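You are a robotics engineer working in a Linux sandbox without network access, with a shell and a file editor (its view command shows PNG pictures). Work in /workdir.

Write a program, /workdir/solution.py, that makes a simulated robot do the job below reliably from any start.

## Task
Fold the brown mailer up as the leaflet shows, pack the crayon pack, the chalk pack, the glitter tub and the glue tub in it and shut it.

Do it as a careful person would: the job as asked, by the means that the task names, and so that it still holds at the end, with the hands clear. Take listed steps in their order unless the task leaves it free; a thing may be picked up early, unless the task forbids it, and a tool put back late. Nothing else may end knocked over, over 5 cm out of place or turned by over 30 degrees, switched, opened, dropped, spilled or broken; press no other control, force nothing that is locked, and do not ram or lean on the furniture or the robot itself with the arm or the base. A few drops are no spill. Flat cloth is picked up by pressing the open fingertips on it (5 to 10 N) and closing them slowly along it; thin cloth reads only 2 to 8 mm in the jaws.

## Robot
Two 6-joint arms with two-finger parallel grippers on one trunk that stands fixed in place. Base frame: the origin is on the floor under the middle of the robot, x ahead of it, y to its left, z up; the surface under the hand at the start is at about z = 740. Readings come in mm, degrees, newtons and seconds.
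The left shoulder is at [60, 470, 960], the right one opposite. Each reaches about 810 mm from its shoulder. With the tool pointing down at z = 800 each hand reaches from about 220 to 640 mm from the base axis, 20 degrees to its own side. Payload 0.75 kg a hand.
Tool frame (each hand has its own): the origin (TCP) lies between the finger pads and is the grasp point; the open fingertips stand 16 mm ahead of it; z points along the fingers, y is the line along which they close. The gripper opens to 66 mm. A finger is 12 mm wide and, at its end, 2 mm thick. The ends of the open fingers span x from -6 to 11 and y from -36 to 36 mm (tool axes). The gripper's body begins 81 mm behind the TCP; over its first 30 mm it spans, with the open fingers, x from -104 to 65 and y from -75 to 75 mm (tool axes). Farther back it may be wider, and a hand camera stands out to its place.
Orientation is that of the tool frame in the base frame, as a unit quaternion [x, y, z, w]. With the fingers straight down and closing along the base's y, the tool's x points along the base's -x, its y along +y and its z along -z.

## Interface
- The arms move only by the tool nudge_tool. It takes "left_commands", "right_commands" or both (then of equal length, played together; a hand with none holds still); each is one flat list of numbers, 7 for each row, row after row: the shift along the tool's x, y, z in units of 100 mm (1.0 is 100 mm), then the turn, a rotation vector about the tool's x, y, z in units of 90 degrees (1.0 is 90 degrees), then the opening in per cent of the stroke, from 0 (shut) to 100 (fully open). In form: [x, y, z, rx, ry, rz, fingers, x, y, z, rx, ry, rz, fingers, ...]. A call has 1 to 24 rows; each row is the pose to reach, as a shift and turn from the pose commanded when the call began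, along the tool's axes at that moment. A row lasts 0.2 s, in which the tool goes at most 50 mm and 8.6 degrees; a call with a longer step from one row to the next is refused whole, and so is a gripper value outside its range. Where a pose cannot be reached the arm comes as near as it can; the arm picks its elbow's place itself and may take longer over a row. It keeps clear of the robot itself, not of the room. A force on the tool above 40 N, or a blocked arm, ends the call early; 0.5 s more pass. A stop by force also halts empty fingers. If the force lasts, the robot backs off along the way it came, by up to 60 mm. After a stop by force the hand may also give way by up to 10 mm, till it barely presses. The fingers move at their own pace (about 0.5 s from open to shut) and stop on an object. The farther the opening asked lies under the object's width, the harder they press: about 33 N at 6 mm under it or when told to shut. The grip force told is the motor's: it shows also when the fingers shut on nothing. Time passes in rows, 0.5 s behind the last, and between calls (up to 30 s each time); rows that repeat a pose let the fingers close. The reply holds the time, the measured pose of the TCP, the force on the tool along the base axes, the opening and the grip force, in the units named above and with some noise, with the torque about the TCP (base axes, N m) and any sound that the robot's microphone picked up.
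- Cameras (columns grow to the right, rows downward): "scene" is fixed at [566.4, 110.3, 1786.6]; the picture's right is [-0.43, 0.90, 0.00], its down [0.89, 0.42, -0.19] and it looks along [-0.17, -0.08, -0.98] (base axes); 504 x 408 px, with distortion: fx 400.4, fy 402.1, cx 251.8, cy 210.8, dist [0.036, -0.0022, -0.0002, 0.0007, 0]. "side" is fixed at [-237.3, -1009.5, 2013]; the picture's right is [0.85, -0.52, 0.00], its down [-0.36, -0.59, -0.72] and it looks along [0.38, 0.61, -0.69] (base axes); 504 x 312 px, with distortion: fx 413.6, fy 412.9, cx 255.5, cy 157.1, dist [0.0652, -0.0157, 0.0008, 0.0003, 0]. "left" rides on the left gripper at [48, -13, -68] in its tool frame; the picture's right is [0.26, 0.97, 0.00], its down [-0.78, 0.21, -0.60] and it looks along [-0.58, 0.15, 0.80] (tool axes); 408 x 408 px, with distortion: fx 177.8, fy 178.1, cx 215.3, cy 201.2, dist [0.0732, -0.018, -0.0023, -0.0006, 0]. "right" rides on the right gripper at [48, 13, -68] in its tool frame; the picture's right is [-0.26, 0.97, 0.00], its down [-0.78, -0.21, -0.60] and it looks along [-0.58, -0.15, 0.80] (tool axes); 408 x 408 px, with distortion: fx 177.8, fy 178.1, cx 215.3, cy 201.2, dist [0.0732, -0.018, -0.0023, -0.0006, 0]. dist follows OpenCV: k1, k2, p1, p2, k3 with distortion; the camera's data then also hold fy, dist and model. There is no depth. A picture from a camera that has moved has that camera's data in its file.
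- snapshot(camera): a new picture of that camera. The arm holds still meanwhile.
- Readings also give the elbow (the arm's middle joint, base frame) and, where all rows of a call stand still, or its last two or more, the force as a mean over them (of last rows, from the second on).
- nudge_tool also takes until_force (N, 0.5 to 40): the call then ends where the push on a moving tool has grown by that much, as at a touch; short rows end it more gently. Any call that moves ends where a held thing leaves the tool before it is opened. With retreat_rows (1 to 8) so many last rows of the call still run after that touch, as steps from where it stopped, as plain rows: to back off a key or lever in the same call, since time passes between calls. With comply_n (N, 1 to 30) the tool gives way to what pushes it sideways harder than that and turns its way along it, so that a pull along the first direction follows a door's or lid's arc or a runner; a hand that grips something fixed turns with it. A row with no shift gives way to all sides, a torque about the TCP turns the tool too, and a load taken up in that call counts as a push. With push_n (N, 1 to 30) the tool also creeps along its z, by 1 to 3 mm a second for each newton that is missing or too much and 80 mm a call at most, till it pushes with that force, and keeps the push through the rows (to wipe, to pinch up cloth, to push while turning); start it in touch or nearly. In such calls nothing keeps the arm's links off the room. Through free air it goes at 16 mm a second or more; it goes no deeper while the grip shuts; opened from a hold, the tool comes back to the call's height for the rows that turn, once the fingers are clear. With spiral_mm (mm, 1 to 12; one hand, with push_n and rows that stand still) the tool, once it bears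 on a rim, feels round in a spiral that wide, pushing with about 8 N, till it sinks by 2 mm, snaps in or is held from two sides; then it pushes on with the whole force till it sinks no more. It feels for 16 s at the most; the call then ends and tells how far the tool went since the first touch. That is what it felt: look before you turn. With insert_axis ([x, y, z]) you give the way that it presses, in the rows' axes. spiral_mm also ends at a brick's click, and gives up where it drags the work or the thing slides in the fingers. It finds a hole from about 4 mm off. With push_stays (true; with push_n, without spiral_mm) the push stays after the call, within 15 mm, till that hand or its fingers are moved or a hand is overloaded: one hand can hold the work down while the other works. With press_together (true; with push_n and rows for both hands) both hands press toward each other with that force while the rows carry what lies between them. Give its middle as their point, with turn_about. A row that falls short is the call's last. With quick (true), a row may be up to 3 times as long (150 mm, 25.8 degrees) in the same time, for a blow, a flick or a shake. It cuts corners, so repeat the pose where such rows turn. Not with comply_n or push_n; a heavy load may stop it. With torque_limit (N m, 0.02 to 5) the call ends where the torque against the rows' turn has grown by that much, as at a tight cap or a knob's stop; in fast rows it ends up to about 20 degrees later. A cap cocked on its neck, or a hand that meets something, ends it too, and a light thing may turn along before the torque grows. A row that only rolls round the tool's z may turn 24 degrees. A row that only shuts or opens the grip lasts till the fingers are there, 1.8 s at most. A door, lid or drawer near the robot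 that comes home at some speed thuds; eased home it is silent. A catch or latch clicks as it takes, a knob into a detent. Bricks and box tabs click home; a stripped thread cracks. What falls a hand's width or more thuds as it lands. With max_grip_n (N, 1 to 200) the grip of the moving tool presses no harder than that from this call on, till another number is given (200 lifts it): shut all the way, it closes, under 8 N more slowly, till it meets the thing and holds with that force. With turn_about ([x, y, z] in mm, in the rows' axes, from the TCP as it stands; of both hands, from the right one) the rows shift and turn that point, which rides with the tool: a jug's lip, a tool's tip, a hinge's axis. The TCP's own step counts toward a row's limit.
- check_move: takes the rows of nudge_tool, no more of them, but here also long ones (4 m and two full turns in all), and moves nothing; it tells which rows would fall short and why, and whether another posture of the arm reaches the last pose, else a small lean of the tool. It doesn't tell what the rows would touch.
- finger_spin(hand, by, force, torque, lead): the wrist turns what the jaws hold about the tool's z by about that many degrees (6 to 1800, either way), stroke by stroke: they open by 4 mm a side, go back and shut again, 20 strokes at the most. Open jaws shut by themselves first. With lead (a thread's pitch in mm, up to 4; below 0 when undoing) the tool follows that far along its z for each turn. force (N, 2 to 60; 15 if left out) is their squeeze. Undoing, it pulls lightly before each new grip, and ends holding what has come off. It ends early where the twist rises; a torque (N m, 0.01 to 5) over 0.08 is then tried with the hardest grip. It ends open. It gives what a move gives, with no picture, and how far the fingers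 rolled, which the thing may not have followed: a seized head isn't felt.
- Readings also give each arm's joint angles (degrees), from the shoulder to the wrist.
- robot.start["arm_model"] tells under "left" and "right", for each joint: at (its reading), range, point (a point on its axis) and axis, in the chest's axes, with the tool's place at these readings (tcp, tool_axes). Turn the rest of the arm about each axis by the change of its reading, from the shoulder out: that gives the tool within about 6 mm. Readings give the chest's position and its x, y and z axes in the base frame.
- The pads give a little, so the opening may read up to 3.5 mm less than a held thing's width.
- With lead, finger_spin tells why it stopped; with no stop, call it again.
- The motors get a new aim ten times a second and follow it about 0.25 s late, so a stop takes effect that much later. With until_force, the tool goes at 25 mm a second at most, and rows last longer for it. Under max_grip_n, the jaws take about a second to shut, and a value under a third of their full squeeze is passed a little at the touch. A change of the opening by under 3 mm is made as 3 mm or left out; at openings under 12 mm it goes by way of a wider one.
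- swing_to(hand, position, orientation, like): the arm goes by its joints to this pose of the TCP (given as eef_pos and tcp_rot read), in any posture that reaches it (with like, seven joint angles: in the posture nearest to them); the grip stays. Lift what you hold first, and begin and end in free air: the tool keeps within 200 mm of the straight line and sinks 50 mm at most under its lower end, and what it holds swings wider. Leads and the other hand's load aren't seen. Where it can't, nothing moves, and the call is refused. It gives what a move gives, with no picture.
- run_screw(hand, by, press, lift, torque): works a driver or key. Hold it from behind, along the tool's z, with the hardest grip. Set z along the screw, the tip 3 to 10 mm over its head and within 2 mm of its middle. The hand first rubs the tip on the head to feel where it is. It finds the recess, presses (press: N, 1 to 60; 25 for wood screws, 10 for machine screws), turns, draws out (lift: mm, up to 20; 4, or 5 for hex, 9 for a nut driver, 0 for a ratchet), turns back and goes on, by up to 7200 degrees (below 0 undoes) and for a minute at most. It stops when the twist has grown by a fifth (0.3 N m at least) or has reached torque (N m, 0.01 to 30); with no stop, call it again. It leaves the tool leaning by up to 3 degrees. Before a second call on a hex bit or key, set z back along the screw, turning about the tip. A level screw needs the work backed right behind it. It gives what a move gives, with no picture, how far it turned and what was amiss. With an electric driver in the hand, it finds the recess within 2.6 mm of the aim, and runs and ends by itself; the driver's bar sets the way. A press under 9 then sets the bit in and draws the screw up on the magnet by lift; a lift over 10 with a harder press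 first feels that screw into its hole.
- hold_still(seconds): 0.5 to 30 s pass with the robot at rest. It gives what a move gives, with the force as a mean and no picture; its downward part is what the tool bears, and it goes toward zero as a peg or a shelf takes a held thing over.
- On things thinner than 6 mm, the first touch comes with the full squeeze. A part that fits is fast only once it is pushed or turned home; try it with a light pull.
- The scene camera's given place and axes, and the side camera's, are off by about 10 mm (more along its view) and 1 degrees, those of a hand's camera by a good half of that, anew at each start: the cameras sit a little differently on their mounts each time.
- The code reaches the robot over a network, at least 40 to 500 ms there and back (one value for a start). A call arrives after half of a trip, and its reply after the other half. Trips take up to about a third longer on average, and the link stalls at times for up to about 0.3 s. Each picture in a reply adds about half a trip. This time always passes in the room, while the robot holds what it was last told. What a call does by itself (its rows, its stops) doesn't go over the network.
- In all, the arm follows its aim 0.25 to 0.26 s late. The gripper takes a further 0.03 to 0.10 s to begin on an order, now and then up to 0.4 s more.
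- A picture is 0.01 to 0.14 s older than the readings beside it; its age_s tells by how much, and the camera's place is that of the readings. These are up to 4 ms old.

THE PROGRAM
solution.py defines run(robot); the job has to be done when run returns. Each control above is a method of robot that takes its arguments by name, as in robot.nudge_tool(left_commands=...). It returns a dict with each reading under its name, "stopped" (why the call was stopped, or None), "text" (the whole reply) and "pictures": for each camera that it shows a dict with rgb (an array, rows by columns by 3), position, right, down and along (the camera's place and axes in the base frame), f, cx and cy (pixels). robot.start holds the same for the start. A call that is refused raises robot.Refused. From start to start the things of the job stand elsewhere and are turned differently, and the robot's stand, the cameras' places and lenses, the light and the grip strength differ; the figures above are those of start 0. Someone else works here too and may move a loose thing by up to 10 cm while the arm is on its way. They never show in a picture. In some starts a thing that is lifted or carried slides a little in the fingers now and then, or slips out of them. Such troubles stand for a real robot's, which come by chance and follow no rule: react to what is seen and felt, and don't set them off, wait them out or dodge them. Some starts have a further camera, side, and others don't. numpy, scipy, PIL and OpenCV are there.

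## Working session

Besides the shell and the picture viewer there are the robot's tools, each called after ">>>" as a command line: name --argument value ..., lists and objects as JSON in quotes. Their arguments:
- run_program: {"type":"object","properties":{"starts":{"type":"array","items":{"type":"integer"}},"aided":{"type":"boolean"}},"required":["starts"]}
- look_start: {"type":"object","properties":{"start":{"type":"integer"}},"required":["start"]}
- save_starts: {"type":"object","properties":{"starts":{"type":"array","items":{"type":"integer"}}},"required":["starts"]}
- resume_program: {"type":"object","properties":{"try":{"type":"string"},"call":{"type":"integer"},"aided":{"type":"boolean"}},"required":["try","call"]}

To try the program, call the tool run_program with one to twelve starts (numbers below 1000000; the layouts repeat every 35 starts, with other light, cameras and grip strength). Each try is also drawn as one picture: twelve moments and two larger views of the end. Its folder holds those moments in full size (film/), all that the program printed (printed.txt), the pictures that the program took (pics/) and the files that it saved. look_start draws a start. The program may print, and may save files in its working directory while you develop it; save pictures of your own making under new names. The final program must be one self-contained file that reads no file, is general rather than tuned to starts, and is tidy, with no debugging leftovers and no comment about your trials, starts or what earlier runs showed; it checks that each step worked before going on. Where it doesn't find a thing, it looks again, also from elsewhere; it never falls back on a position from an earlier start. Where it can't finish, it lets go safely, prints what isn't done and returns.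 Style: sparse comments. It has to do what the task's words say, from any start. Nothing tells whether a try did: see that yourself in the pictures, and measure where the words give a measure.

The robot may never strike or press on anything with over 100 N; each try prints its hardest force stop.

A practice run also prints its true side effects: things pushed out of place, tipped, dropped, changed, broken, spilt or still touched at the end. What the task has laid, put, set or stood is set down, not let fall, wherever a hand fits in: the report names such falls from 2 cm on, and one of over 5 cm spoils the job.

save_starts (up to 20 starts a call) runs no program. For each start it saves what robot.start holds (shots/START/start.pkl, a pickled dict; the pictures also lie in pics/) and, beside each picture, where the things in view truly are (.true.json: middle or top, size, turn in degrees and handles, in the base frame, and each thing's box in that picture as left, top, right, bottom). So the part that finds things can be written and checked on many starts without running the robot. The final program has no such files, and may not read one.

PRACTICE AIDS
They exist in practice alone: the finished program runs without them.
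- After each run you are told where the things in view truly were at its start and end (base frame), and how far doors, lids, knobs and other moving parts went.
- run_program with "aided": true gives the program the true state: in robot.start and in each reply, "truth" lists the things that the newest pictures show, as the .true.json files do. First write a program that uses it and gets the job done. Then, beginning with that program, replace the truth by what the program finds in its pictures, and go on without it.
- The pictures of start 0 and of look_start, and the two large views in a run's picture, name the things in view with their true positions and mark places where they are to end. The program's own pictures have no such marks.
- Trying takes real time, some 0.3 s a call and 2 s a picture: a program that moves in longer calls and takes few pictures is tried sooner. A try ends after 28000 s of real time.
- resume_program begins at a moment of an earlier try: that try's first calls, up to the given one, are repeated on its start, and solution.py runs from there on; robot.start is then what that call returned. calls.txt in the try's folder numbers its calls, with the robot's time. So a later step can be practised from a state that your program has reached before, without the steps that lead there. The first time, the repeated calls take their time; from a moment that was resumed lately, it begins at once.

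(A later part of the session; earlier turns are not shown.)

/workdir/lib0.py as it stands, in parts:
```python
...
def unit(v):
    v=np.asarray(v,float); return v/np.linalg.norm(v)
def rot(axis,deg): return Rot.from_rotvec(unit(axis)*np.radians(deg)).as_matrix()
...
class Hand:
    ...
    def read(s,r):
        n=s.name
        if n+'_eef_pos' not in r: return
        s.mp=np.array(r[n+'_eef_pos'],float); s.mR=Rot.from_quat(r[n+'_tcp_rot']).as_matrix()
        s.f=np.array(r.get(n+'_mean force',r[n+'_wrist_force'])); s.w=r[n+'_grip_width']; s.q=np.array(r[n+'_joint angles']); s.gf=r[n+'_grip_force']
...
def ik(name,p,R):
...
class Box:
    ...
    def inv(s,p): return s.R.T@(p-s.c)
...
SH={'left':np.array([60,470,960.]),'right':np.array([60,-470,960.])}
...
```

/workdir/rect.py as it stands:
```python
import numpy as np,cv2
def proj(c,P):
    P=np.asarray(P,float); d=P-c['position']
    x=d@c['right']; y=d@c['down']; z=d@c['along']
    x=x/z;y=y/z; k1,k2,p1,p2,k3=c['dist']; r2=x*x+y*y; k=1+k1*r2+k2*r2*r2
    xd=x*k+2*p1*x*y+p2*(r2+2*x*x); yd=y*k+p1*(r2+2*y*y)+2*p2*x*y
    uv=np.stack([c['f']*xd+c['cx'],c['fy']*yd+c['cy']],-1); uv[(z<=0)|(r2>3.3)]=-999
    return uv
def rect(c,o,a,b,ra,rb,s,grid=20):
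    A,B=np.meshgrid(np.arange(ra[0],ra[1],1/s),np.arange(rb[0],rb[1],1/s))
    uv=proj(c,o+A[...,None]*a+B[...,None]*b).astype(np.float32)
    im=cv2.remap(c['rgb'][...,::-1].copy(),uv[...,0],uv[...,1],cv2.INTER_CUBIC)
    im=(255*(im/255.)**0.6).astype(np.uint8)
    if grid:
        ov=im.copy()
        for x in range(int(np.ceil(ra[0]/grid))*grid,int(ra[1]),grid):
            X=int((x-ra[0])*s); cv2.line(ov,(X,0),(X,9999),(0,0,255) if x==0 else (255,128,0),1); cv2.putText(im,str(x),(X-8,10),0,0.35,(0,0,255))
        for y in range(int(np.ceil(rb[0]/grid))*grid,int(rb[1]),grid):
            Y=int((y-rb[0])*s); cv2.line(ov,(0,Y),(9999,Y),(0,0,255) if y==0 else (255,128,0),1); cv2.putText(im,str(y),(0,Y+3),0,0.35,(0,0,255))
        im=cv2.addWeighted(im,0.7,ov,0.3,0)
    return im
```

View /workdir/tmp/a.png

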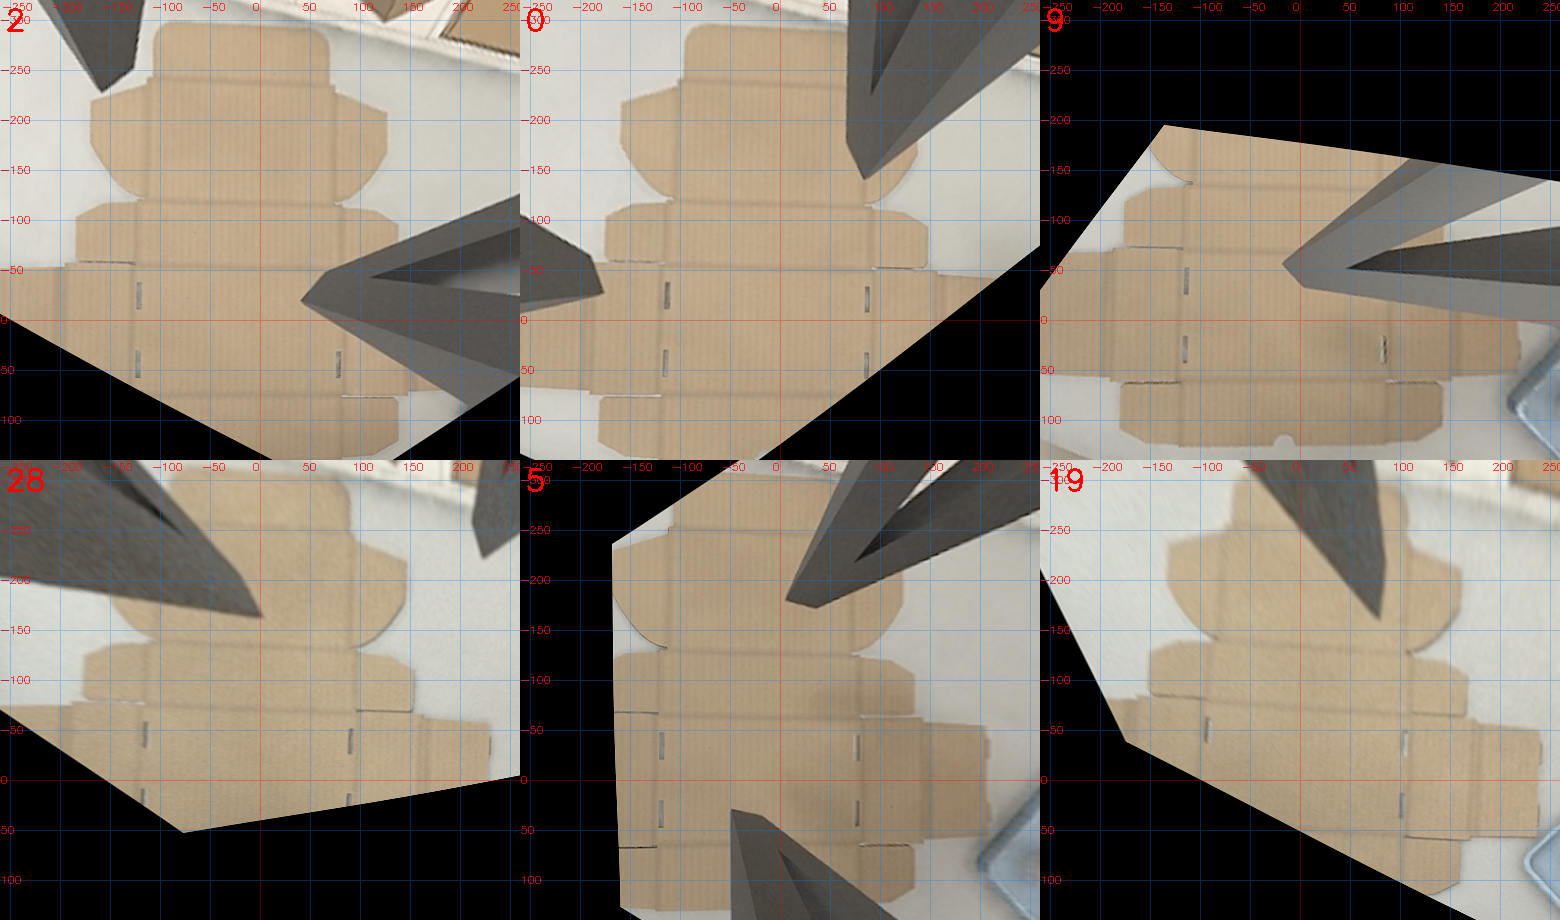

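```bash
cd /workdir && cat > fit0.py <<'E'
import pickle,cv2,numpy as np,glob,re
from rect import *
from scipy.ndimage import map_coordinates
exec(open('lib0.py').read())
HALF=np.array([(0,-113),(8,-116),(11,-124),(100,-124),(100,-121.5),(135,-119),(155,-105),(155,-68),(155,-62),(166,-62),(173,-62),(173,-58),(232,-58),(232,58),(173,58),(173,62),(166,62),(155,62),(155,68),(155,105),(135,119),(100,122),(93,127),(115,135),(133,155),(144,180),(144,224),(92,238),(88,244),(88,280),(82,293),(68,299),(0,299)],float)
def samples(half,step=6):
    poly=np.vstack([half,half[::-1]*[-1,1]]); P=[];N=[]
    for a,b in zip(poly,np.roll(poly,-1,0)):
        L=np.linalg.norm(b-a)
        if L<7.5: continue
        n=max(1,int((L-4)/step)); t=(b-a)/L
        for s in (np.arange(n)+.5)/n*(L-4)+2: P.append(a+t*s); N.append([t[1],-t[0]])
    return np.array(P),np.array(N)
def feat(rgb):
    f=cv2.GaussianBlur(rgb.astype(np.float32),(0,0),0.7)
    return np.log((f[...,0]+8)/(f[...,2]+8)),f.mean(2)
def moved(c,x):
    Q=Rot.from_rotvec(np.radians(x[3:6])).as_matrix(); d=dict(c); d['position']=c['position']+x[:3]
    for k in('right','down','along'): d[k]=Q@c[k]
    return d
def samp(im,uv): return map_coordinates(im,[uv[...,1],uv[...,0]],order=1,mode='nearest')
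def pts(c,B,P,N):
    W=B.c+np.c_[P,0*P[:,0]]@B.R.T; M=np.c_[N,0*N[:,0]]@B.R.T
    W[:,2]+=np.where(((c['position']-W)*M).sum(1)<0,3,0.8)
    return W,M
def search(c,F,W,M,rng):
    T=np.cross(Z,M); uv=proj(c,W); t=proj(c,W+T)-uv; m=proj(c,W+M)-uv
    n=np.c_[t[:,1],-t[:,0]]; n/=np.linalg.norm(n,axis=1)[:,None]+1e-9; n*=np.sign((n*m).sum(1))[:,None]
    h,w=F[0].shape; ok=(uv>3).all(1)&(uv[:,0]<w-4)&(uv[:,1]<h-4)&((n*m).sum(1)>0.15)
    s=np.arange(-rng-3,rng+3.1,0.5); q=uv[:,None]+n[:,None]*s[None,:,None]
    a=samp(F[0],q); l=samp(F[1],q)
    g=(a[:,4:-8]-a[:,8:-4]); good=(l[:,12:]>0.7*l[:,:-12])&(l[:,12:]>45)&(a[:,:-12]-a[:,12:]>0.18)
    g2=g*good*(1-0.4*(s[6:-6]/rng)**2); k=g2.argmax(1); i=np.arange(len(k))
    ok&=(g2[i,k]>0.08)&(k>0)&(k<g.shape[1]-1); k=k.clip(1,g.shape[1]-2)
    kk=(k[:,None]+np.arange(-3,4)).clip(0,g.shape[1]-1); ww=np.maximum(g[i[:,None],kk]-0.5*g[i,k][:,None],0)+1e-9
    off=(ww*s[6:-6][kk]).sum(1)/ww.sum(1)
    return ok,uv+n*off[:,None],n
def fit(c0,B,P,N,x=None,coarse=True):
    F=feat(c0['rgb']); x=np.zeros(6) if x is None else x.copy(); sig=np.array([8,8,8,2.5,2.5,2.5])
    if coarse:
        c=moved(c0,x); W,M=pts(c,B,P,N); best=(-1,)
        card=np.clip((F[0]-0.2)/0.25,0,1); tab=(1-card)*(F[1]>70)
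        for dx in range(-28,29,4):
          for dy in range(-28,29,4):
            d=np.array([dx,dy,0.]); a=proj(c,W-4*M-d); b=proj(c,W+4*M-d); ok=((a>0)&(a<[F[0].shape[1]-1,F[0].shape[0]-1])).all(1)
            sc=(samp(card,a)*samp(tab,b))[ok].sum()
            if sc>best[0]: best=(sc,d)
        x[:3]+=best[1]
    for rng in ((10,8,6,4,3,3) if coarse else (4,3,3)):
        c=moved(c0,x); W,M=pts(c,B,P,N); ok,q,n=search(c,F,W,M,rng); W,q,n=W[ok],q[ok],n[ok]
        res=lambda x:((proj(moved(c0,x),W)-q)*n).sum(1)
        for it in range(4):
            r=res(x); J=np.stack([(res(x+e*.01)-r)/.01 for e in np.eye(6)],1); w=1/(1+(r/(0.25*rng))**2)/0.7**2
            A=J.T@(J*w[:,None]); x=x-np.linalg.solve(A+np.diag(sig**-2.),J.T@(w*r)+x*sig**-2.)
    return x,res(x),ok,q,n,A
SETS={0:Box([378,123],-67),18:Box([313,92],-65),31:Box([300,162],-91)}
if __name__=='__main__':
    P,N=samples(HALF); out={}
    acc=0;wt=0
    for s,B in SETS.items():
        log=pickle.load(open(f'runs/018_start{s}/log.pkl','rb'))
        for e in log:
            if e.get('cam') not in('left','right'): continue
            x,r,ok,q,n,A=fit(e['pic'],B,P,N); out[s,e['n']]=x
            sd=np.sqrt(np.diag(np.linalg.inv(A+1e-6*np.eye(6))))
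            if s==0: print(s,e['cam'],e['n'],x,len(r),'%.2f'%np.median(abs(r)),sd)
            if len(r)>60 and np.median(abs(r))<0.8:
                c=moved(e['pic'],x); U,V=np.meshgrid(np.arange(-250,250,1/3),np.arange(310,-135,-1/3))
                W=B(0,0,3)+U[...,None]*B.u+V[...,None]*B.v; uv=proj(c,W).astype(np.float32)
                im=cv2.remap(c['rgb'],uv[...,0],uv[...,1],cv2.INTER_CUBIC).astype(np.float32)
                d=W-c['position']; D=np.linalg.norm(d,axis=2); w=(abs(d[...,2])/D**2*200)**5*cv2.erode((im.mean(2)>95).astype(np.uint8),np.ones((3,3)))
                acc=acc+im*w[...,None]; wt=wt+w
    pickle.dump(out,open('tmp/fit0.pkl','wb'))
    im=(acc/(wt[...,None]+1e-9))[...,::-1].clip(0,255).astype(np.uint8); cv2.imwrite('tmp/mosaic.png',im)
    im=im.copy()
    for p in np.vstack([HALF,HALF*[-1,1]]): cv2.circle(im,(int((p[0]+250)*3),int((310-p[1])*3)),2,(0,0,255),-1)
    cv2.imwrite('tmp/a.png',im)
E
time python3 fit0.py
```

```text
0 left 4 [  0.7   0.8 -11.6  -1.3  -2.4   1.3] 150 0.36 [1.  1.4 0.4 0.2 0.1 0.1]
0 left 6 [  2.4   3.7 -10.   -0.1  -3.3   1.7] 65 0.20 [0.4 1.1 0.6 0.4 0.2 0.1]
0 left 8 [  1.9  -2.1 -15.3  -2.4  -2.5   0.5] 147 0.41 [0.9 1.5 0.4 0.2 0.1 0.1]
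0 left 10 [ 7.6 -7.9 -7.3 -2.7 -1.2  0.5] 81 0.38 [1.  1.6 2.1 0.2 0.4 0.3]
0 left 12 [ -1.2 -12.7 -11.5  -2.1  -1.6   0.7] 117 0.21 [0.4 0.6 0.2 0.1 0.1 0.1]
0 left 14 [ -1.  -12.5 -11.6  -2.1  -1.6   0.6] 132 0.25 [0.5 0.6 0.2 0.1 0.1 0.1]
0 left 17 [ -0.5   2.8 -17.6  -0.3  -1.7   2.1] 61 0.34 [0.8 0.8 0.5 0.3 0.2 0.1]
0 left 19 [-1.   5.8 -4.4 -1.4 -1.2 -1.2] 138 0.22 [1.3 0.9 1.4 0.2 0.1 0.2]
0 left 23 [-13.6  -3.4  -8.6  -1.8  -1.2   1. ] 95 0.22 [1.2 0.6 0.7 0.2 0.3 0.1]
0 left 25 [ -8.6 -14.3 -13.6  -1.3  -1.4   0.8] 126 0.16 [1.3 1.  0.7 0.2 0.2 0.1]
0 left 27 [-11.4 -10.  -16.5  -2.2  -0.8   1.1] 62 0.14 [2.5 3.4 4.2 1.  1.5 0.4]
0 left 29 [-11.7  -9.7 -16.7  -2.2  -0.9   1.1] 64 0.13 [2.7 3.5 4.4 1.1 1.5 0.4]
0 left 32 [ -2.9   4.2 -12.3  -1.4  -2.2   0.7] 115 0.29 [0.5 0.8 0.8 0.2 0.1 0.1]
0 left 35 [-11.1 -14.9 -10.4  -1.6  -1.3   0.7] 46 0.13 [1.1 3.2 1.7 1.  0.4 0.4]
0 left 37 [ -3.7 -14.9 -12.9  -2.5  -1.    0.1] 105 0.26 [1.1 0.8 1.7 0.3 0.3 0.1]
0 left 39 [  3.9  -3.9 -14.4  -2.2  -2.5   0.8] 84 0.22 [0.9 1.8 0.6 0.3 0.2 0.2]
0 left 41 [  4.6  -3.7 -13.7  -2.3  -2.4   0.9] 72 0.33 [1.1 2.  0.9 0.3 0.2 0.2]
0 left 43 [ 7.7 -4.4 -9.8 -2.7 -1.7  1.6] 53 0.29 [1.6 1.9 1.3 0.3 0.3 0.3]
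0 left 45 [ -5.3  -1.1 -10.4  -3.4  -4.4  -0. ] 34 0.19 [4.  5.2 2.9 1.3 0.9 0.5]
0 right 48 [-12.9   4.7   0.8  -1.3  -2.2   2. ] 136 0.31 [0.8 0.6 1.2 0.1 0.2 0.1]
0 right 50 [-6.  -1.9  1.8 -1.5 -2.4  1.8] 84 0.27 [0.7 0.3 0.4 0.1 0.1 0.1]
0 right 52 [-3.6 -3.8  1.2 -0.8 -3.3  1.1] 103 0.30 [1.1 0.7 1.5 0.3 0.1 0.2]
0 right 54 [-9.6 -0.2  1.2 -1.2 -2.3  2.4] 62 0.18 [0.2 0.2 0.3 0.1 0.1 0.1]
0 right 56 [-1.1 -3.5  5.1 -0.2 -2.9  2.1] 127 0.29 [1.1 2.1 2.6 0.4 0.1 0.1]
0 right 58 [-0.3 -3.   6.3 -0.4 -2.9  2.1] 127 0.27 [1.2 2.2 2.7 0.4 0.1 0.1]
0 right 61 [-10.3   5.9   5.1  -0.6  -1.5   2.7] 114 0.34 [0.4 0.6 0.4 0.1 0.1 0.1]
0 right 63 [-13.5   0.6   0.3  -0.1  -2.3   1.9] 89 0.34 [1.2 2.1 2.  0.3 0.3 0.3]
0 right 65 [-11.6  -1.1   0.4  -0.2  -2.    2.2] 88 0.27 [1.  2.1 0.7 0.2 0.2 0.3]
0 right 67 [-7.8  1.5  0.9 -1.6 -1.8  1.3] 115 0.28 [0.9 1.2 2.  0.3 0.2 0.1]
0 right 69 [-2.9  0.7  6.5 -1.1 -2.9  2.1] 146 0.22 [0.4 0.3 0.4 0.1 0.1 0.1]
0 right 71 [-3.   0.6  6.6 -1.1 -2.9  2. ] 152 0.24 [0.4 0.3 0.4 0.1 0.1 0.1]
0 right 73 [-5.7 -6.4  2.3 -0.3 -2.2  1.9] 115 0.35 [1.4 1.4 0.7 0.2 0.2 0.2]
0 right 76 [2.8 3.4 5.5 1.6 0.7 0.2] 42 0.30 [6.8 4.6 1.7 1.4 1.8 0.8]
0 right 79 [-3.7 -0.   6.4 -1.3 -2.7  2. ] 201 0.30 [0.4 0.3 0.5 0.1 0.1 0.1]
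0 right 82 [-9.2  8.   3.6 -0.2 -1.5  2.2] 55 0.26 [1.6 1.1 1.5 0.2 0.4 0.3]
0 right 84 [-10.    8.    3.1  -0.2  -1.7   2.3] 44 0.22 [1.9 1.5 1.7 0.4 0.5 0.4]
0 right 86 [-9.  10.9  2.6 -1.1 -1.1  2.6] 36 0.28 [2.  2.4 2.7 1.  0.5 0.6]
0 right 88 [-9.   4.6  3.1  0.5 -1.6  2.2] 49 0.26 [1.1 1.4 1.  0.4 0.3 0.2]
real	0m35.929s
user	0m31.580s
sys	0m5.790s
```

View /workdir/tmp/a.png

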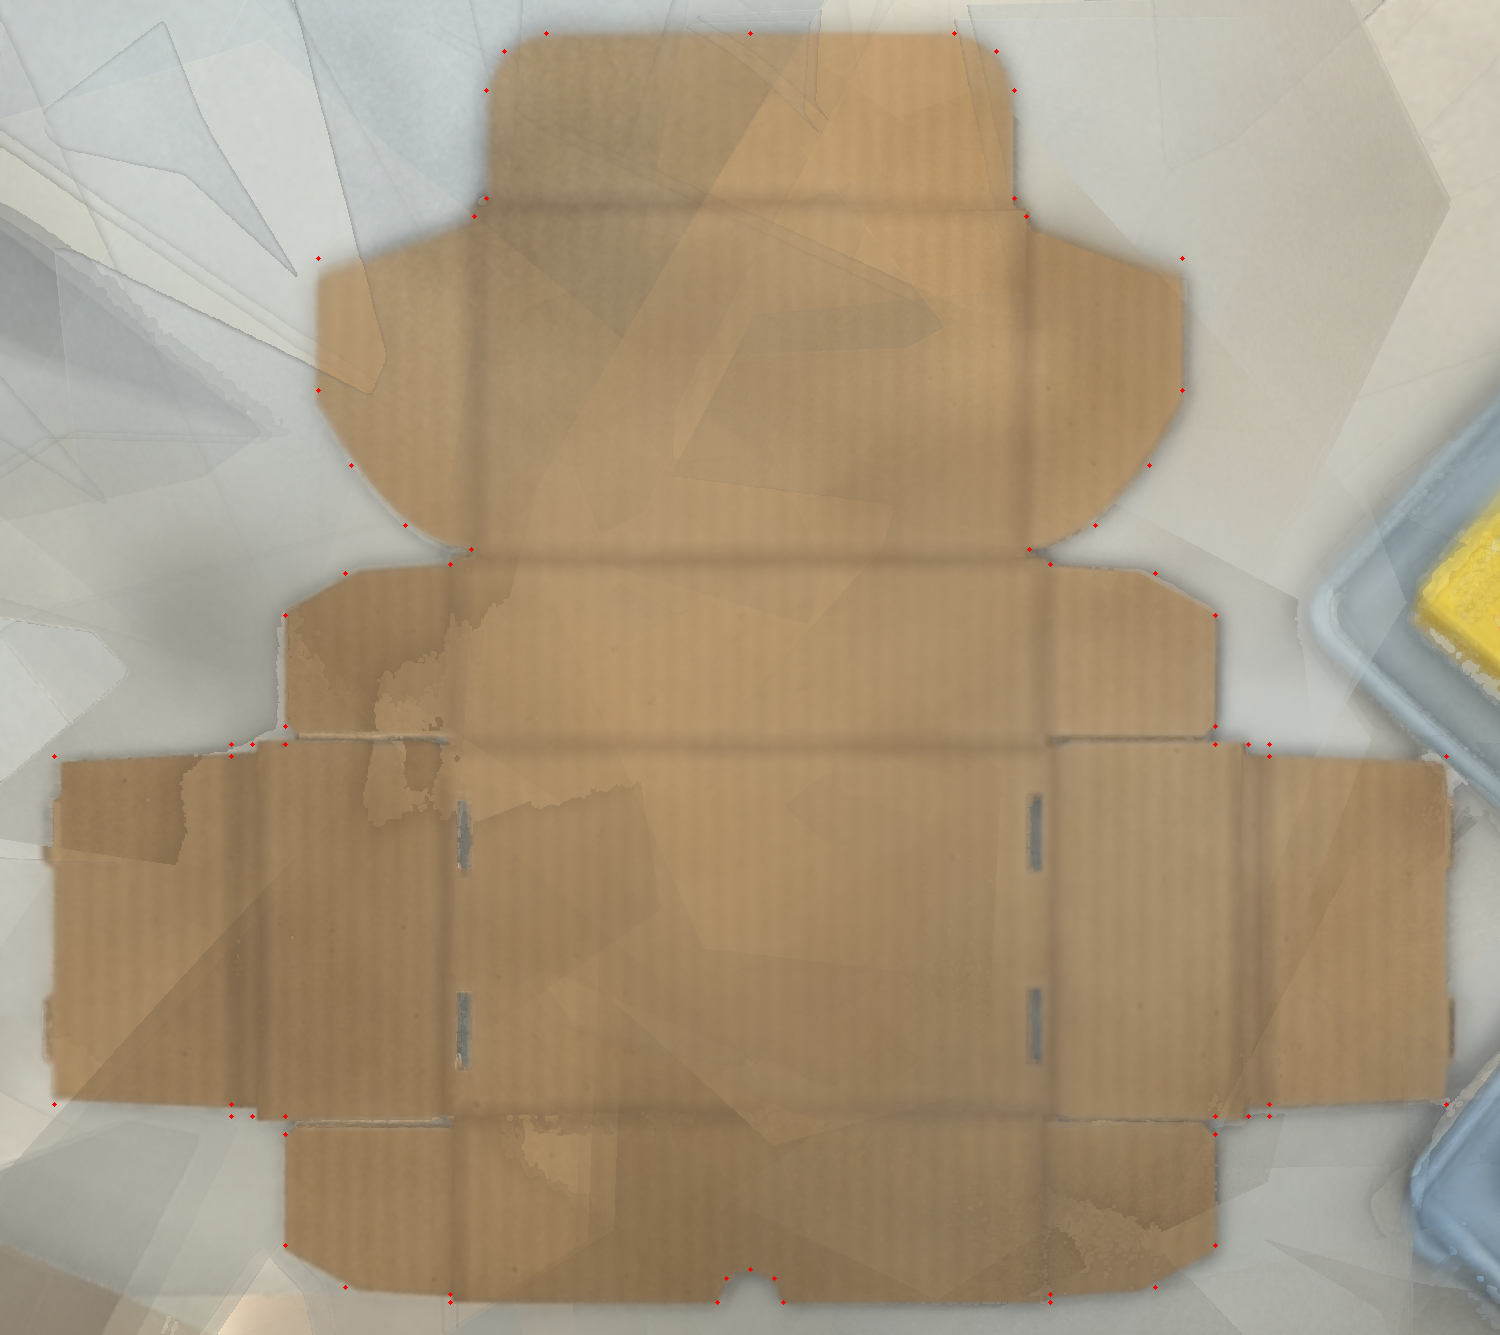

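```bash
cd /workdir && python3 - <<'E'
s=open('fit0.py').read()
import re
s=re.sub(r'HALF=np.array\(.*\n','HALF=np.array([(0,-113),(8,-116),(11,-124),(100,-124),(100,-122),(131,-119.7),(155,-105),(155,-68),(155,-63.2),(164,-63.2),(164,-59.7),(173,-59.5),(232,-56),(232,-43),(234.5,-43),(234.5,-23),(232,-23),(232,23),(234.5,23),(234.5,43),(232,43),(232,56),(173,59.5),(164,59.7),(164,63.2),(155,63.2),(155,68),(155,105),(131,119.7),(106,121.7),(104,130),(115,136.5),(125,147),(133,158),(144.7,178),(144.7,217.3),(93.3,233),(92,241),(87.5,242),(87.5,280),(82,293),(68,299),(0,299)],float)\n',s,1)
s=s.replace("    return np.array(P),np.array(N)\n","""    for su in(1,-1):
        for sv in(1,-1):
            for v in (24,30,36,42): P+=[(su*92.7,sv*v),(su*97.3,sv*v)]; N+=[(su,0),(-su,0)]
    return np.array(P),np.array(N)
""")
open('fit0.py','w').write(s)
E
cat > ba.py <<'E'
from fit0 import *
from scipy.optimize import least_squares
P,N=samples(HALF); X=pickle.load(open('tmp/fit0.pkl','rb')); D=[]
off=np.zeros(len(P)); key=np.round(np.c_[abs(P[:,0]),P[:,1]],1)
grp={}; 
for i,k in enumerate(map(tuple,key)): grp.setdefault(k,[]).append(i)
logs={s:pickle.load(open(f'runs/018_start{s}/log.pkl','rb')) for s in SETS}
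for it in range(4):
    num=np.zeros(len(P)); den=num+1e-9; D=[]; med=[]
    for s,B in SETS.items():
        for e in logs[s]:
            if e.get('cam') not in('left','right'): continue
            PP=P+N*off[:,None]; x,r,ok,q,n,A=fit(e['pic'],B,PP,N,X[s,e['n']],False); X[s,e['n']]=x
            if len(r)<50: continue
            c=moved(e['pic'],x); W,M=pts(c,B,PP,N); g=((proj(c,W+M)-proj(c,W))[ok]*n).sum(1); w=1/(1+(r/.6)**2)
            num[ok]+=-w*g*r; den[ok]+=w*g*g; med.append(np.median(abs(r)))
            D.append((s,e['cam'],e['n'],e[e['cam']],{k:v for k,v in e['pic'].items() if k!='rgb'},x,A,W[ok],q,n))
    for k,i in grp.items(): off[i]+=num[i].sum()/(den[i].sum()+1)
    print(np.mean(med))
pickle.dump(D,open('tmp/ba.pkl','wb'))
print(' '.join('(%.0f,%.0f)%+.1f'%(*k,off[i[0]]) for k,i in grp.items() if abs(off[i[0]])>0.45))
E
python3 ba.py
```

```text
0.24197251708233453
0.17815722466215064
0.14274912101515916
0.12286204294156673
(140,-114)+0.5 (146,-111)+0.7 (151,-108)+1.1 (160,-63)-0.5 (168,-60)-1.1 (178,-59)-1.1 (184,-59)-1.0 (190,-58)-0.9 (196,-58)-0.7 (202,-58)-0.7 (209,-57)-0.6 (215,-57)-0.5 (232,-50)+0.5 (234,-37)+0.5 (221,57)-0.5 (215,57)-0.7 (209,57)-0.7 (202,58)-0.8 (196,58)-0.9 (190,58)-1.0 (184,59)-1.0 (178,59)-1.2 (168,60)-1.2 (160,63)-0.5 (155,73)+0.5 (155,80)+0.5 (155,86)+0.5 (155,93)+0.5 (155,100)+0.5 (151,108)+0.9 (146,111)+0.6 (105,126)-6.4 (145,184)-0.5 (145,198)-0.5 (145,212)-0.5 (122,224)+0.7 (116,226)+1.0 (110,228)+1.3 (104,230)+1.6 (98,232)+1.8 (93,237)-0.5 (88,247)-1.1 (88,254)-1.2 (88,261)-1.2 (88,268)-1.2 (88,275)-1.2 (85,286)-1.0 (63,299)-0.5 (56,299)-0.5 (50,299)-0.5<stdin>:3: DeprecationWarning: 'count' is passed as positional argument
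```

```bash
cd /workdir && cat > arm.py <<'E'
from fit0 import *
from scipy.optimize import least_squares
np.set_printoptions(precision=2,suppress=True,linewidth=170)
D=pickle.load(open('tmp/ba.pkl','rb'))
def axes(name,q):
    sg=-1 if name=='left' else 1
    psi=np.radians(sg*q[0]); rad=np.array([np.cos(psi),np.sin(psi),0]); n=np.array([-rad[1],rad[0],0])
    a=np.radians(q[1]+11.3); phi=np.radians(q[1]+q[2]); f=rad*np.sin(phi)+Z*np.cos(phi)
    s=SH[name]; e=s+305.9*(rad*np.sin(a)+Z*np.cos(a)); w=e+300*f
    ax=rot(sg*f,q[3])@n; z=rot(ax,q[4])@f
    return np.array([sg*Z,n,n,sg*f,ax,sg*z]),np.array([s,s,e,w,w,w]),z
def grav(name,q):
    A,O,z=axes(name,q); pts=[((O[1]+O[2])/2,0.8,1),((O[2]+O[3])/2,0.7,2),(O[3]+100*z,0.8,5)]
    return np.array([sum(A[j]@np.cross(p-O[j],-Z*m*9.81e-3) for p,m,k in pts if j<=k) for j in range(6)])
def build(d,mode):
    s,h,n,st,c,x,A,W,qq,nn=d; q=st[5][[0,1,3,4,5,6]]; Ax,O,z=axes(h,q); mR=st[4]; cp=c['position']
    J=[np.r_[np.cross(a,cp-o)*np.pi/180,a] for a,o in zip(Ax,O)]
    M=[np.r_[mR[:,i],0,0,0] for i in range(3)]+[np.r_[0,0,0,mR[:,i]] for i in range(3)]
    Bs=[np.r_[np.eye(3)[i],0,0,0] for i in range(3)]+[np.r_[np.cross(np.eye(3)[i],cp-SH[h])*np.pi/180,np.eye(3)[i]] for i in range(3)]
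    g=grav(h,q); G=[J[j]*g[j] for j in (1,2,3,4)]
    qc=ik(h,st[0],st[1]); lag=np.clip((qc-q)/0.15,-1,1); K=[J[j]*lag[j] for j in range(6)]
    S=[J[j]*np.radians(q[j]) for j in range(6)]
    cols={'q':(J,[1.5]*6),'m':(M,[4]*3+[.6]*3),'b':(Bs,[1,1,.5,.02,.02,.3]),'B':(Bs,[5,5,5,1,1,1]),'g':(G,[.5]*4),'k':(K,[.3]*6),'s':(S,[1]*6)}
    return np.array(sum((cols[k][0] for k in mode),[])).T,np.array(sum((cols[k][1] for k in mode),[]))
import sys
for mode in sys.argv[1:]:
  for s in SETS:
    for h in('left','right'):
        ds=[d for d in D if d[0]==s and d[1]==h]; Js=[build(d,mode) for d in ds]; sig=Js[0][1]; wt=np.ones(len(ds))
        Is=[np.linalg.inv(np.linalg.inv(d[6]*4+1e-6*np.eye(6))+np.diag([.2,.2,.2,.03,.03,.03])**2) for d in ds]
        for it in range(5):
            H=np.diag(sig**-2.)+sum(w*J.T@I@J for (J,_),I,w in zip(Js,Is,wt)); p=np.linalg.solve(H,sum(w*J.T@I@d[5] for (J,_),I,d,w in zip(Js,Is,ds,wt)))
            chi=np.array([np.sqrt((d[5]-J@p)@I@(d[5]-J@p)/6) for (J,_),I,d in zip(Js,Is,ds)]); wt=1/(1+(chi/2.5)**2)
        px=[np.sqrt(np.median((((proj(moved(d[4],J@p),d[7])-d[8])*d[9]).sum(1))**2)) for (J,_),d in zip(Js,ds)]
        print(mode,s,h,'chi %.1f px %.2f %.2f'%(np.median(chi),np.median(px),np.max(px)),p if len(sys.argv)<3 else '')
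E
python3 arm.py qmb qmB qmbg qmbk qmbgk qmbs qmbgks; python3 arm.py qmbgk
```

```text
qmb 0 left chi 2.4 px 0.30 1.33 
qmb 0 right chi 1.4 px 0.25 0.36 
qmb 18 left chi 2.6 px 0.53 0.98 
qmb 18 right chi 1.4 px 0.18 0.39 
qmb 31 left chi 2.6 px 0.46 2.03 
qmb 31 right chi 2.2 px 0.34 0.72 
qmB 0 left chi 2.3 px 0.26 0.67 
qmB 0 right chi 1.3 px 0.24 0.40 
qmB 18 left chi 2.0 px 0.33 0.57 
qmB 18 right chi 1.4 px 0.18 0.32 
qmB 31 left chi 1.9 px 0.36 1.75 
qmB 31 right chi 1.9 px 0.30 0.57 
qmbg 0 left chi 2.2 px 0.29 0.72 
qmbg 0 right chi 1.1 px 0.24 0.47 
qmbg 18 left chi 2.2 px 0.46 1.01 
qmbg 18 right chi 1.4 px 0.17 0.35 
qmbg 31 left chi 2.1 px 0.27 1.99 
qmbg 31 right chi 2.1 px 0.29 0.45 
qmbk 0 left chi 2.4 px 0.30 1.45 
qmbk 0 right chi 1.3 px 0.26 0.44 
qmbk 18 left chi 2.6 px 0.45 0.95 
qmbk 18 right chi 1.4 px 0.19 0.42 
qmbk 31 left chi 2.4 px 0.43 2.13 
qmbk 31 right chi 2.1 px 0.28 0.48 
qmbgk 0 left chi 2.0 px 0.30 0.62 
qmbgk 0 right chi 1.0 px 0.23 0.52 
qmbgk 18 left chi 1.9 px 0.41 0.88 
qmbgk 18 right chi 1.3 px 0.19 0.36 
qmbgk 31 left chi 2.1 px 0.35 2.10 
qmbgk 31 right chi 1.7 px 0.21 0.32 
qmbs 0 left chi 2.1 px 0.27 0.53 
qmbs 0 right chi 1.2 px 0.25 0.41 
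qmbs 18 left chi 2.1 px 0.36 0.86 
qmbs 18 right chi 1.3 px 0.19 0.36 
qmbs 31 left chi 2.3 px 0.33 0.90 
qmbs 31 right chi 1.7 px 0.25 0.61 
qmbgks 0 left chi 2.0 px 0.25 0.56 
qmbgks 0 right chi 1.2 px 0.25 0.67 
qmbgks 18 left chi 1.5 px 0.34 0.72 
qmbgks 18 right chi 1.3 px 0.21 0.33 
qmbgks 31 left chi 2.0 px 0.32 0.95 
qmbgks 31 right chi 1.5 px 0.22 0.41 
qmbgk 0 left chi 2.0 px 0.30 0.62 [-0.01 -1.03  0.63  0.11 -2.71  0.62 -9.87  2.1   9.66  0.31 -0.44 -0.12 -6.29 -2.35 -0.6   0.03 -0.04  0.    0.09  0.04  0.14  0.08  0.01  0.    0.02 -0.07 -0.02  0.01]
qmbgk 0 right chi 1.0 px 0.23 0.52 [ 0.75  0.08 -0.73 -2.   -0.65 -0.54  4.54  3.19 -6.    0.26  0.74 -0.08 -1.81  2.3  -0.12  0.   -0.    0.03 -0.    0.2  -0.6  -0.28 -0.03 -0.    0.   -0.03 -0.03  0.04]
qmbgk 18 left chi 1.9 px 0.41 0.88 [-0.66  0.03 -0.18  3.36  0.27 -1.05 -1.13  1.98 -8.98 -0.55 -0.33  0.11  0.68  1.52 -1.16 -0.06  0.04  0.03  0.    0.02 -0.72 -0.19  0.01 -0.05 -0.    0.56 -0.08 -0.02]
qmbgk 18 right chi 1.3 px 0.19 0.36 [-0.34 -0.3   0.15  0.58 -0.47 -4.23 -3.4   2.06  6.04 -0.12 -0.68 -0.69 -5.35  1.77 -0.22  0.01 -0.   -0.01  0.03 -0.05 -0.15 -0.33  0.    0.01 -0.01  0.02 -0.01  0.04]
qmbgk 31 left chi 2.1 px 0.35 2.10 [ 0.03 -0.25 -0.36 -1.44 -2.11  6.   -6.16  2.03  6.73  0.02  0.06 -1.   -6.51 -3.75 -0.91 -0.02 -0.01 -0.    0.01  0.28  0.01 -0.35 -0.03 -0.   -0.02 -0.03 -0.08  0.05]
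qmbgk 31 right chi 1.7 px 0.21 0.32 [ 0.64  1.47 -0.9  -1.14  1.85  1.11  3.72  9.85 -3.8  -0.64 -0.32 -0.1   7.   -0.08  1.38  0.02  0.04  0.03 -0.03 -0.14 -0.56 -0.13 -0.04 -0.04 -0.    0.05 -0.07  0.01]
```

```bash
cd /workdir
python3 - <<'E'
import pickle,cv2,numpy as np
log=pickle.load(open('runs/018_start0/log.pkl','rb'))
E=[e for e in log if e.get('cam')=='left']
ims=[]
for e in [E[4]]+E[-3:]:
    i=e['pic']['rgb'][100:408,...,::-1]; i=(255*(i/255.)**0.5).astype(np.uint8); i=cv2.resize(i,None,fx=2,fy=2,interpolation=cv2.INTER_CUBIC)
    for x in range(0,408,50): cv2.putText(i,str(x),(2*x,12),0,0.4,(0,0,255)); cv2.line(i,(2*x,0),(2*x,6),(0,0,255))
    for y in range(100,408,50): cv2.putText(i,str(y),(8,2*(y-100)+4),0,0.4,(0,0,255)); cv2.line(i,(0,2*(y-100)),(6,2*(y-100)),(0,0,255))
    ims.append(i); print(e['left'][7])
cv2.imwrite('tmp/a.png',np.vstack([np.hstack(ims[:2]),np.hstack(ims[2:])]))
E
```

```text
66.1
39.9
19.9
0.0
```

View /workdir/tmp/a.png

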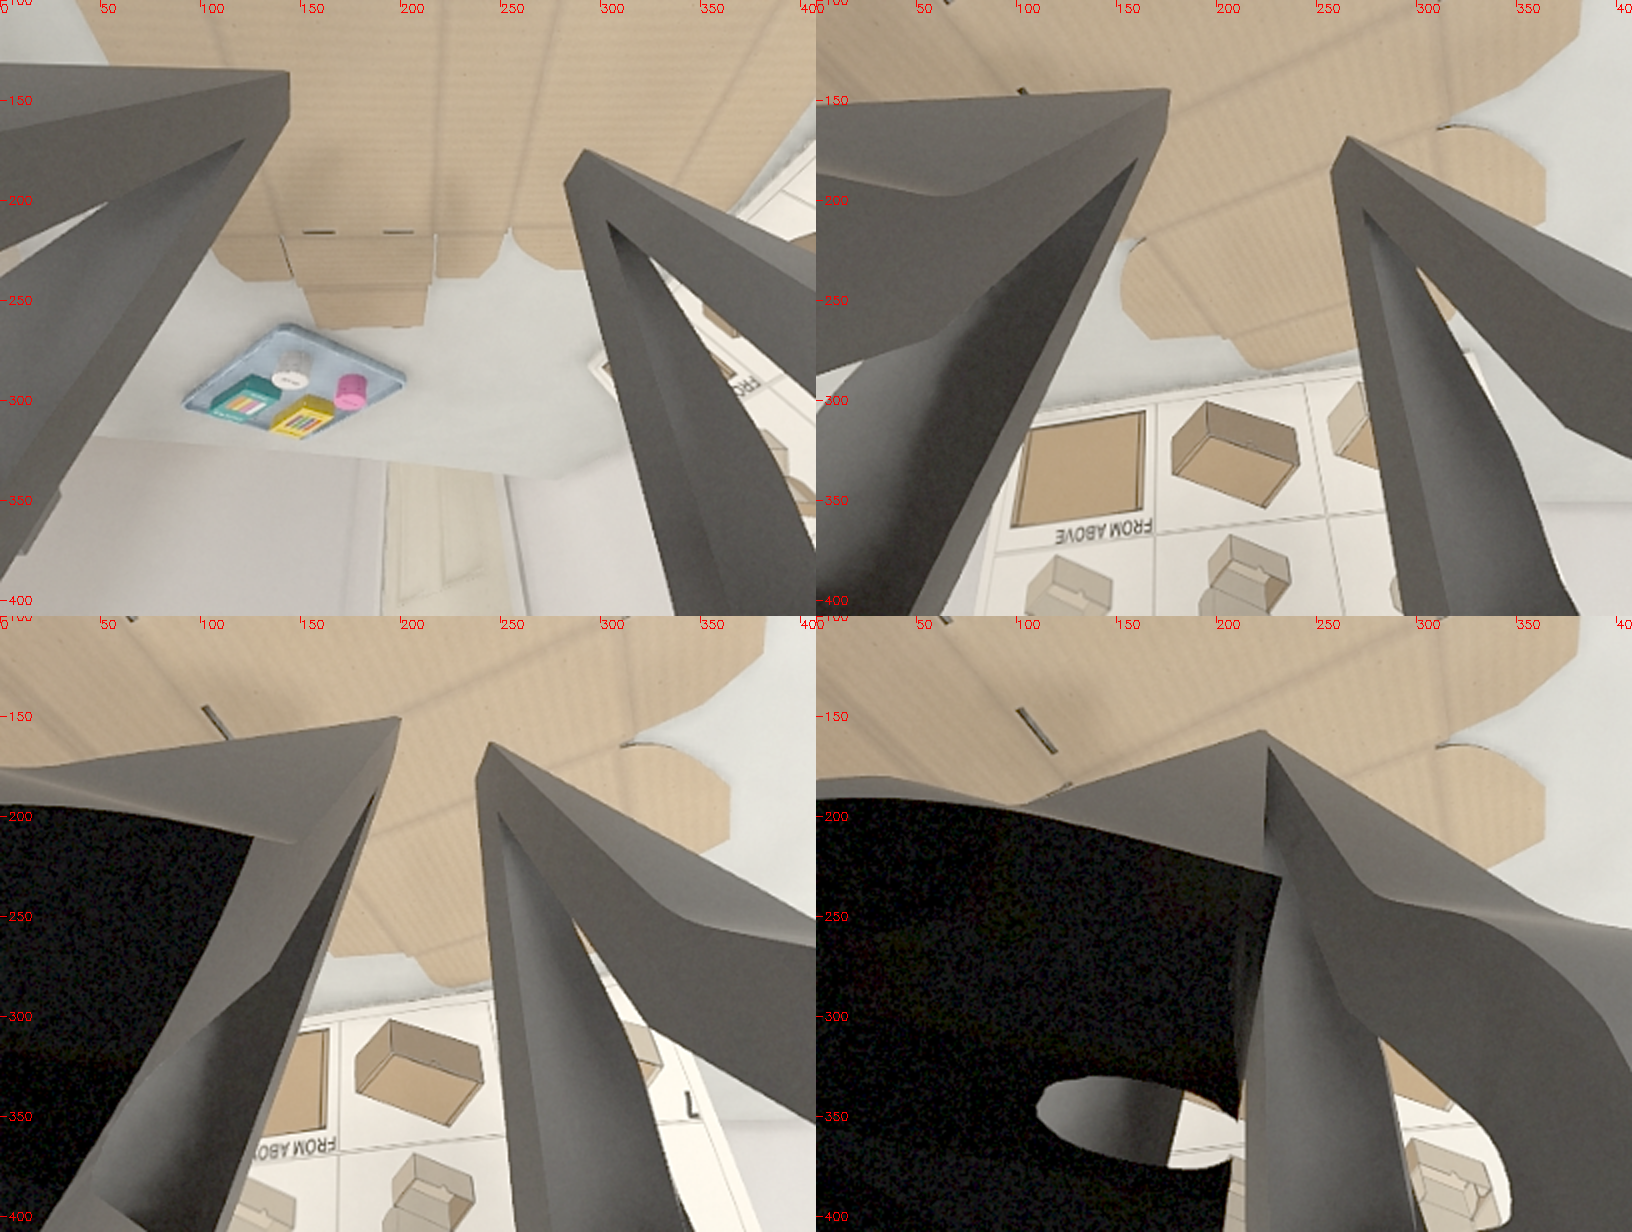

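```bash
cd /workdir && cat > fing.py <<'E'
from fit0 import *
from scipy.optimize import least_squares
from scipy.sparse import lil_matrix
np.set_printoptions(precision=2,suppress=True,linewidth=170)
def toolcam(c,p,R):
    d=dict(c); d['position']=R.T@(c['position']-p)
    for k in('right','down','along'): d[k]=R.T@c[k]
    return d
def lines(g,w):
    A0,A1,B0,B1,C0,C1=[g[0],g[1],16],[g[2],g[3],-20],[g[4]+0,g[5],g[6]],[0,g[5],g[7]],[g[8],g[9],16],[g[10],g[11],-45]
    B0[0]=7; B1[0]=-2
    P=[];T=[];S=[]
    for a,b,t0,t1,n in((A0,A1,.06,1,14),(B0,B1,.1,.9,5),(C0,C1,.05,1,16)):
        a,b=np.array(a,float),np.array(b,float); t=np.linspace(t0,t1,n)[:,None]; P.append(a+(b-a)*t); T.append(np.tile(unit(b-a),(n,1)))
    P=np.vstack(P)+[0,w/2,0]; T=np.vstack(T); T[:14]*=-1
    return np.vstack([P,P*[1,-1,1]]),np.vstack([T,-T*[1,-1,1]])
def normals(c,P,T):
    uv=proj(c,P); t=proj(c,P+T*.1)-uv; n=np.c_[-t[:,1],t[:,0]]; return uv,n/(np.linalg.norm(n,axis=1)[:,None]+1e-9)
def find(c,G,P,T,rng):
    uv,n=normals(c,P,T); s=np.arange(-rng-2,rng+2.1,.5); l=samp(G,uv[:,None]+n[:,None]*s[None,:,None])
    g=l[:,4:]-l[:,:-4]; k=g.argmax(1); i=np.arange(len(k)); ok=(g[i,k]>30)&(k>0)&(k<g.shape[1]-1)&((uv>3)&(uv<404)).all(1)
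    kk=(k[:,None]+np.arange(-3,4)).clip(0,g.shape[1]-1); ww=np.maximum(g[i[:,None],kk]-.5*g[i,k][:,None],0)+1e-9
    return ok,uv+n*((ww*s[2:-2][kk]).sum(1)/ww.sum(1))[:,None],n
def coarse(c,G,g,w):
    P,T=lines(g,w); d=np.stack(np.meshgrid(*[np.arange(-16,16.1,1.6)]*3),-1).reshape(-1,1,3)
    _,n=normals(c,P,T); uv=proj(c,P-d); ok=((uv>3)&(uv<404)).all(2)
    sc=(np.clip(samp(G,uv+3*n)-samp(G,uv-3*n),-60,60)*ok).sum(1)/(ok.sum(1)+15)
    return np.r_[d[sc.argmax(),0],0,0,0]
if __name__=='__main__':
    sets=[]
    for s in SETS:
        log=pickle.load(open(f'runs/018_start{s}/log.pkl','rb'))
        for h in('left','right'):
            E=[e for e in log if e.get('cam')==h]; gray=lambda e:e['pic']['rgb'].mean(2)
            c=toolcam(E[0]['pic'],E[0][h][3],E[0][h][4]); print(c['position'])
            sets.append((c,[(66.1,np.median([gray(e) for e in E[:-3]],0))]+[(e[h][7],gray(e)) for e in E[-3:-1]]))
    for s in range(35):
        st=pickle.load(open(f'shots/{s}/start.pkl','rb'))
        for h in('left','right'):
            c=toolcam(st['pictures'][h],np.array(st[h+'_eef_pos']),Rot.from_quat(st[h+'_tcp_rot']).as_matrix()); sets.append((c,[(st[h+'_grip_width'],c['rgb'].mean(2))]))
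    g=np.array([8,2,18,17,7,0,16,16,-3,0,-23,5.]); X=np.array([coarse(c,im[0][1],g,im[0][0]) for c,im in sets]); print(X[:6])
    for rng in(12,8,5,3,3):
        obs=[(i,w,*find(moved(c,X[i]),G,*lines(g,w),rng)) for i,(c,im) in enumerate(sets) for w,G in im]
        def res(v):
            g=v[:12]; X=v[12:].reshape(-1,6)
            return np.concatenate([((proj(moved(sets[i][0],X[i]),lines(g,w)[0])-q)*n).sum(1)*ok/.4 for i,w,ok,q,n in obs]+[(X/[6,6,6,.6,.6,.6]).ravel(),[g[6]-16,g[7]-16,g[5]*3]])
        S=lil_matrix((70*len(obs)+X.size+3,12+X.size)); S[:,:12]=1
        for k,o in enumerate(obs): S[70*k:70*k+70,12+6*o[0]:18+6*o[0]]=1
        for k in range(X.size): S[70*len(obs)+k,12+k]=1
        r=least_squares(res,np.r_[g,X.ravel()],jac_sparsity=S,loss='soft_l1',max_nfev=15,x_scale='jac'); g=r.x[:12]; X=r.x[12:].reshape(-1,6)
        e=r.fun[:70*len(obs)]; print(g,np.median(abs(e[e!=0]))*.4,(e!=0).mean())
    print(X[:6]); print(X[6::2].mean(0),X[7::2].mean(0),X[6:].std(0)); print([int(o[2].sum()) for o in obs])
E
time python3 fing.py
```

```text
[ 46.8  -12.64 -67.59]
[ 47.55  13.11 -67.27]
[ 47.7  -13.43 -67.61]
[ 47.1   13.3  -67.43]
[ 48.02 -11.97 -67.7 ]
[ 48.09  12.65 -67.41]
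[[-9.6  1.6 11.2  0.   0.   0. ]
 [ 4.8  1.6 -1.6  0.   0.   0. ]
 [-0.   3.2 -6.4  0.   0.   0. ]
 [-3.2  1.6  8.   0.   0.   0. ]
 [-6.4  1.6  9.6  0.   0.   0. ]
 [ 3.2  9.6 -0.   0.   0.   0. ]]
[  8.72   4.03  17.19  16.     7.    -0.23  19.03  17.13  -2.33   0.22 -22.66   5.35] 0.2870643149007872 0.9801948051948052
[  8.94   2.69  16.21  18.08   7.     0.05  16.92  16.33  -1.19   0.11 -23.71   6.4 ] 0.07542140672003948 0.9827922077922078
[  9.01   2.26  16.22  17.89   7.     0.04  16.27  15.74  -0.77   0.02 -23.22   6.29] 0.07629915921796249 0.9836038961038961
[  9.23   2.25  16.44  17.86   7.     0.05  16.32  15.62  -0.55   0.03 -23.03   6.31] 0.07761356461867008 0.9834415584415584
[  9.26   2.26  16.47  17.87   7.     0.05  16.47  15.44  -0.54   0.03 -23.02   6.31] 0.08037380178127629 0.9836038961038961
[[-7.63  1.56  8.82  0.13 -0.36  0.05]
 [ 5.14  2.92 -5.97  0.35  1.04 -0.05]
 [ 0.13  2.03 -8.04 -0.58  0.02 -0.22]
 [-2.35  1.22  5.89 -0.01 -0.26 -0.34]
 [-5.58  0.64  6.57 -0.1   0.19 -0.28]
 [ 3.73  9.43 -1.81 -0.58 -0.04  0.19]]
[-1.29 -0.58  1.09 -0.24  0.   -0.1 ] [ 1.49 -0.06 -1.15  0.1   0.01  0.09] [5.43 3.49 6.77 0.41 0.33 0.35]
[68, 70, 70, 70, 70, 70, 70, 70, 70, 70, 67, 68, 70, 65, 62, 70, 69, 58, 68, 70, 70, 70, 70, 65, 70, 67, 69, 70, 68, 69, 67, 69, 68, 66, 70, 70, 70, 70, 61, 68, 69, 69, 70, 70, 70, 70, 67, 70, 70, 69, 70, 70, 68, 69, 70, 70, 70, 68, 70, 68, 69, 70, 70, 70, 67, 70, 70, 70, 69, 68, 70, 70, 70, 69, 69, 70, 69, 67, 70, 70, 70, 70, 69, 69, 70, 67, 70, 68]
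real	0m23.591s
user	0m22.223s
sys	0m1.523s
```

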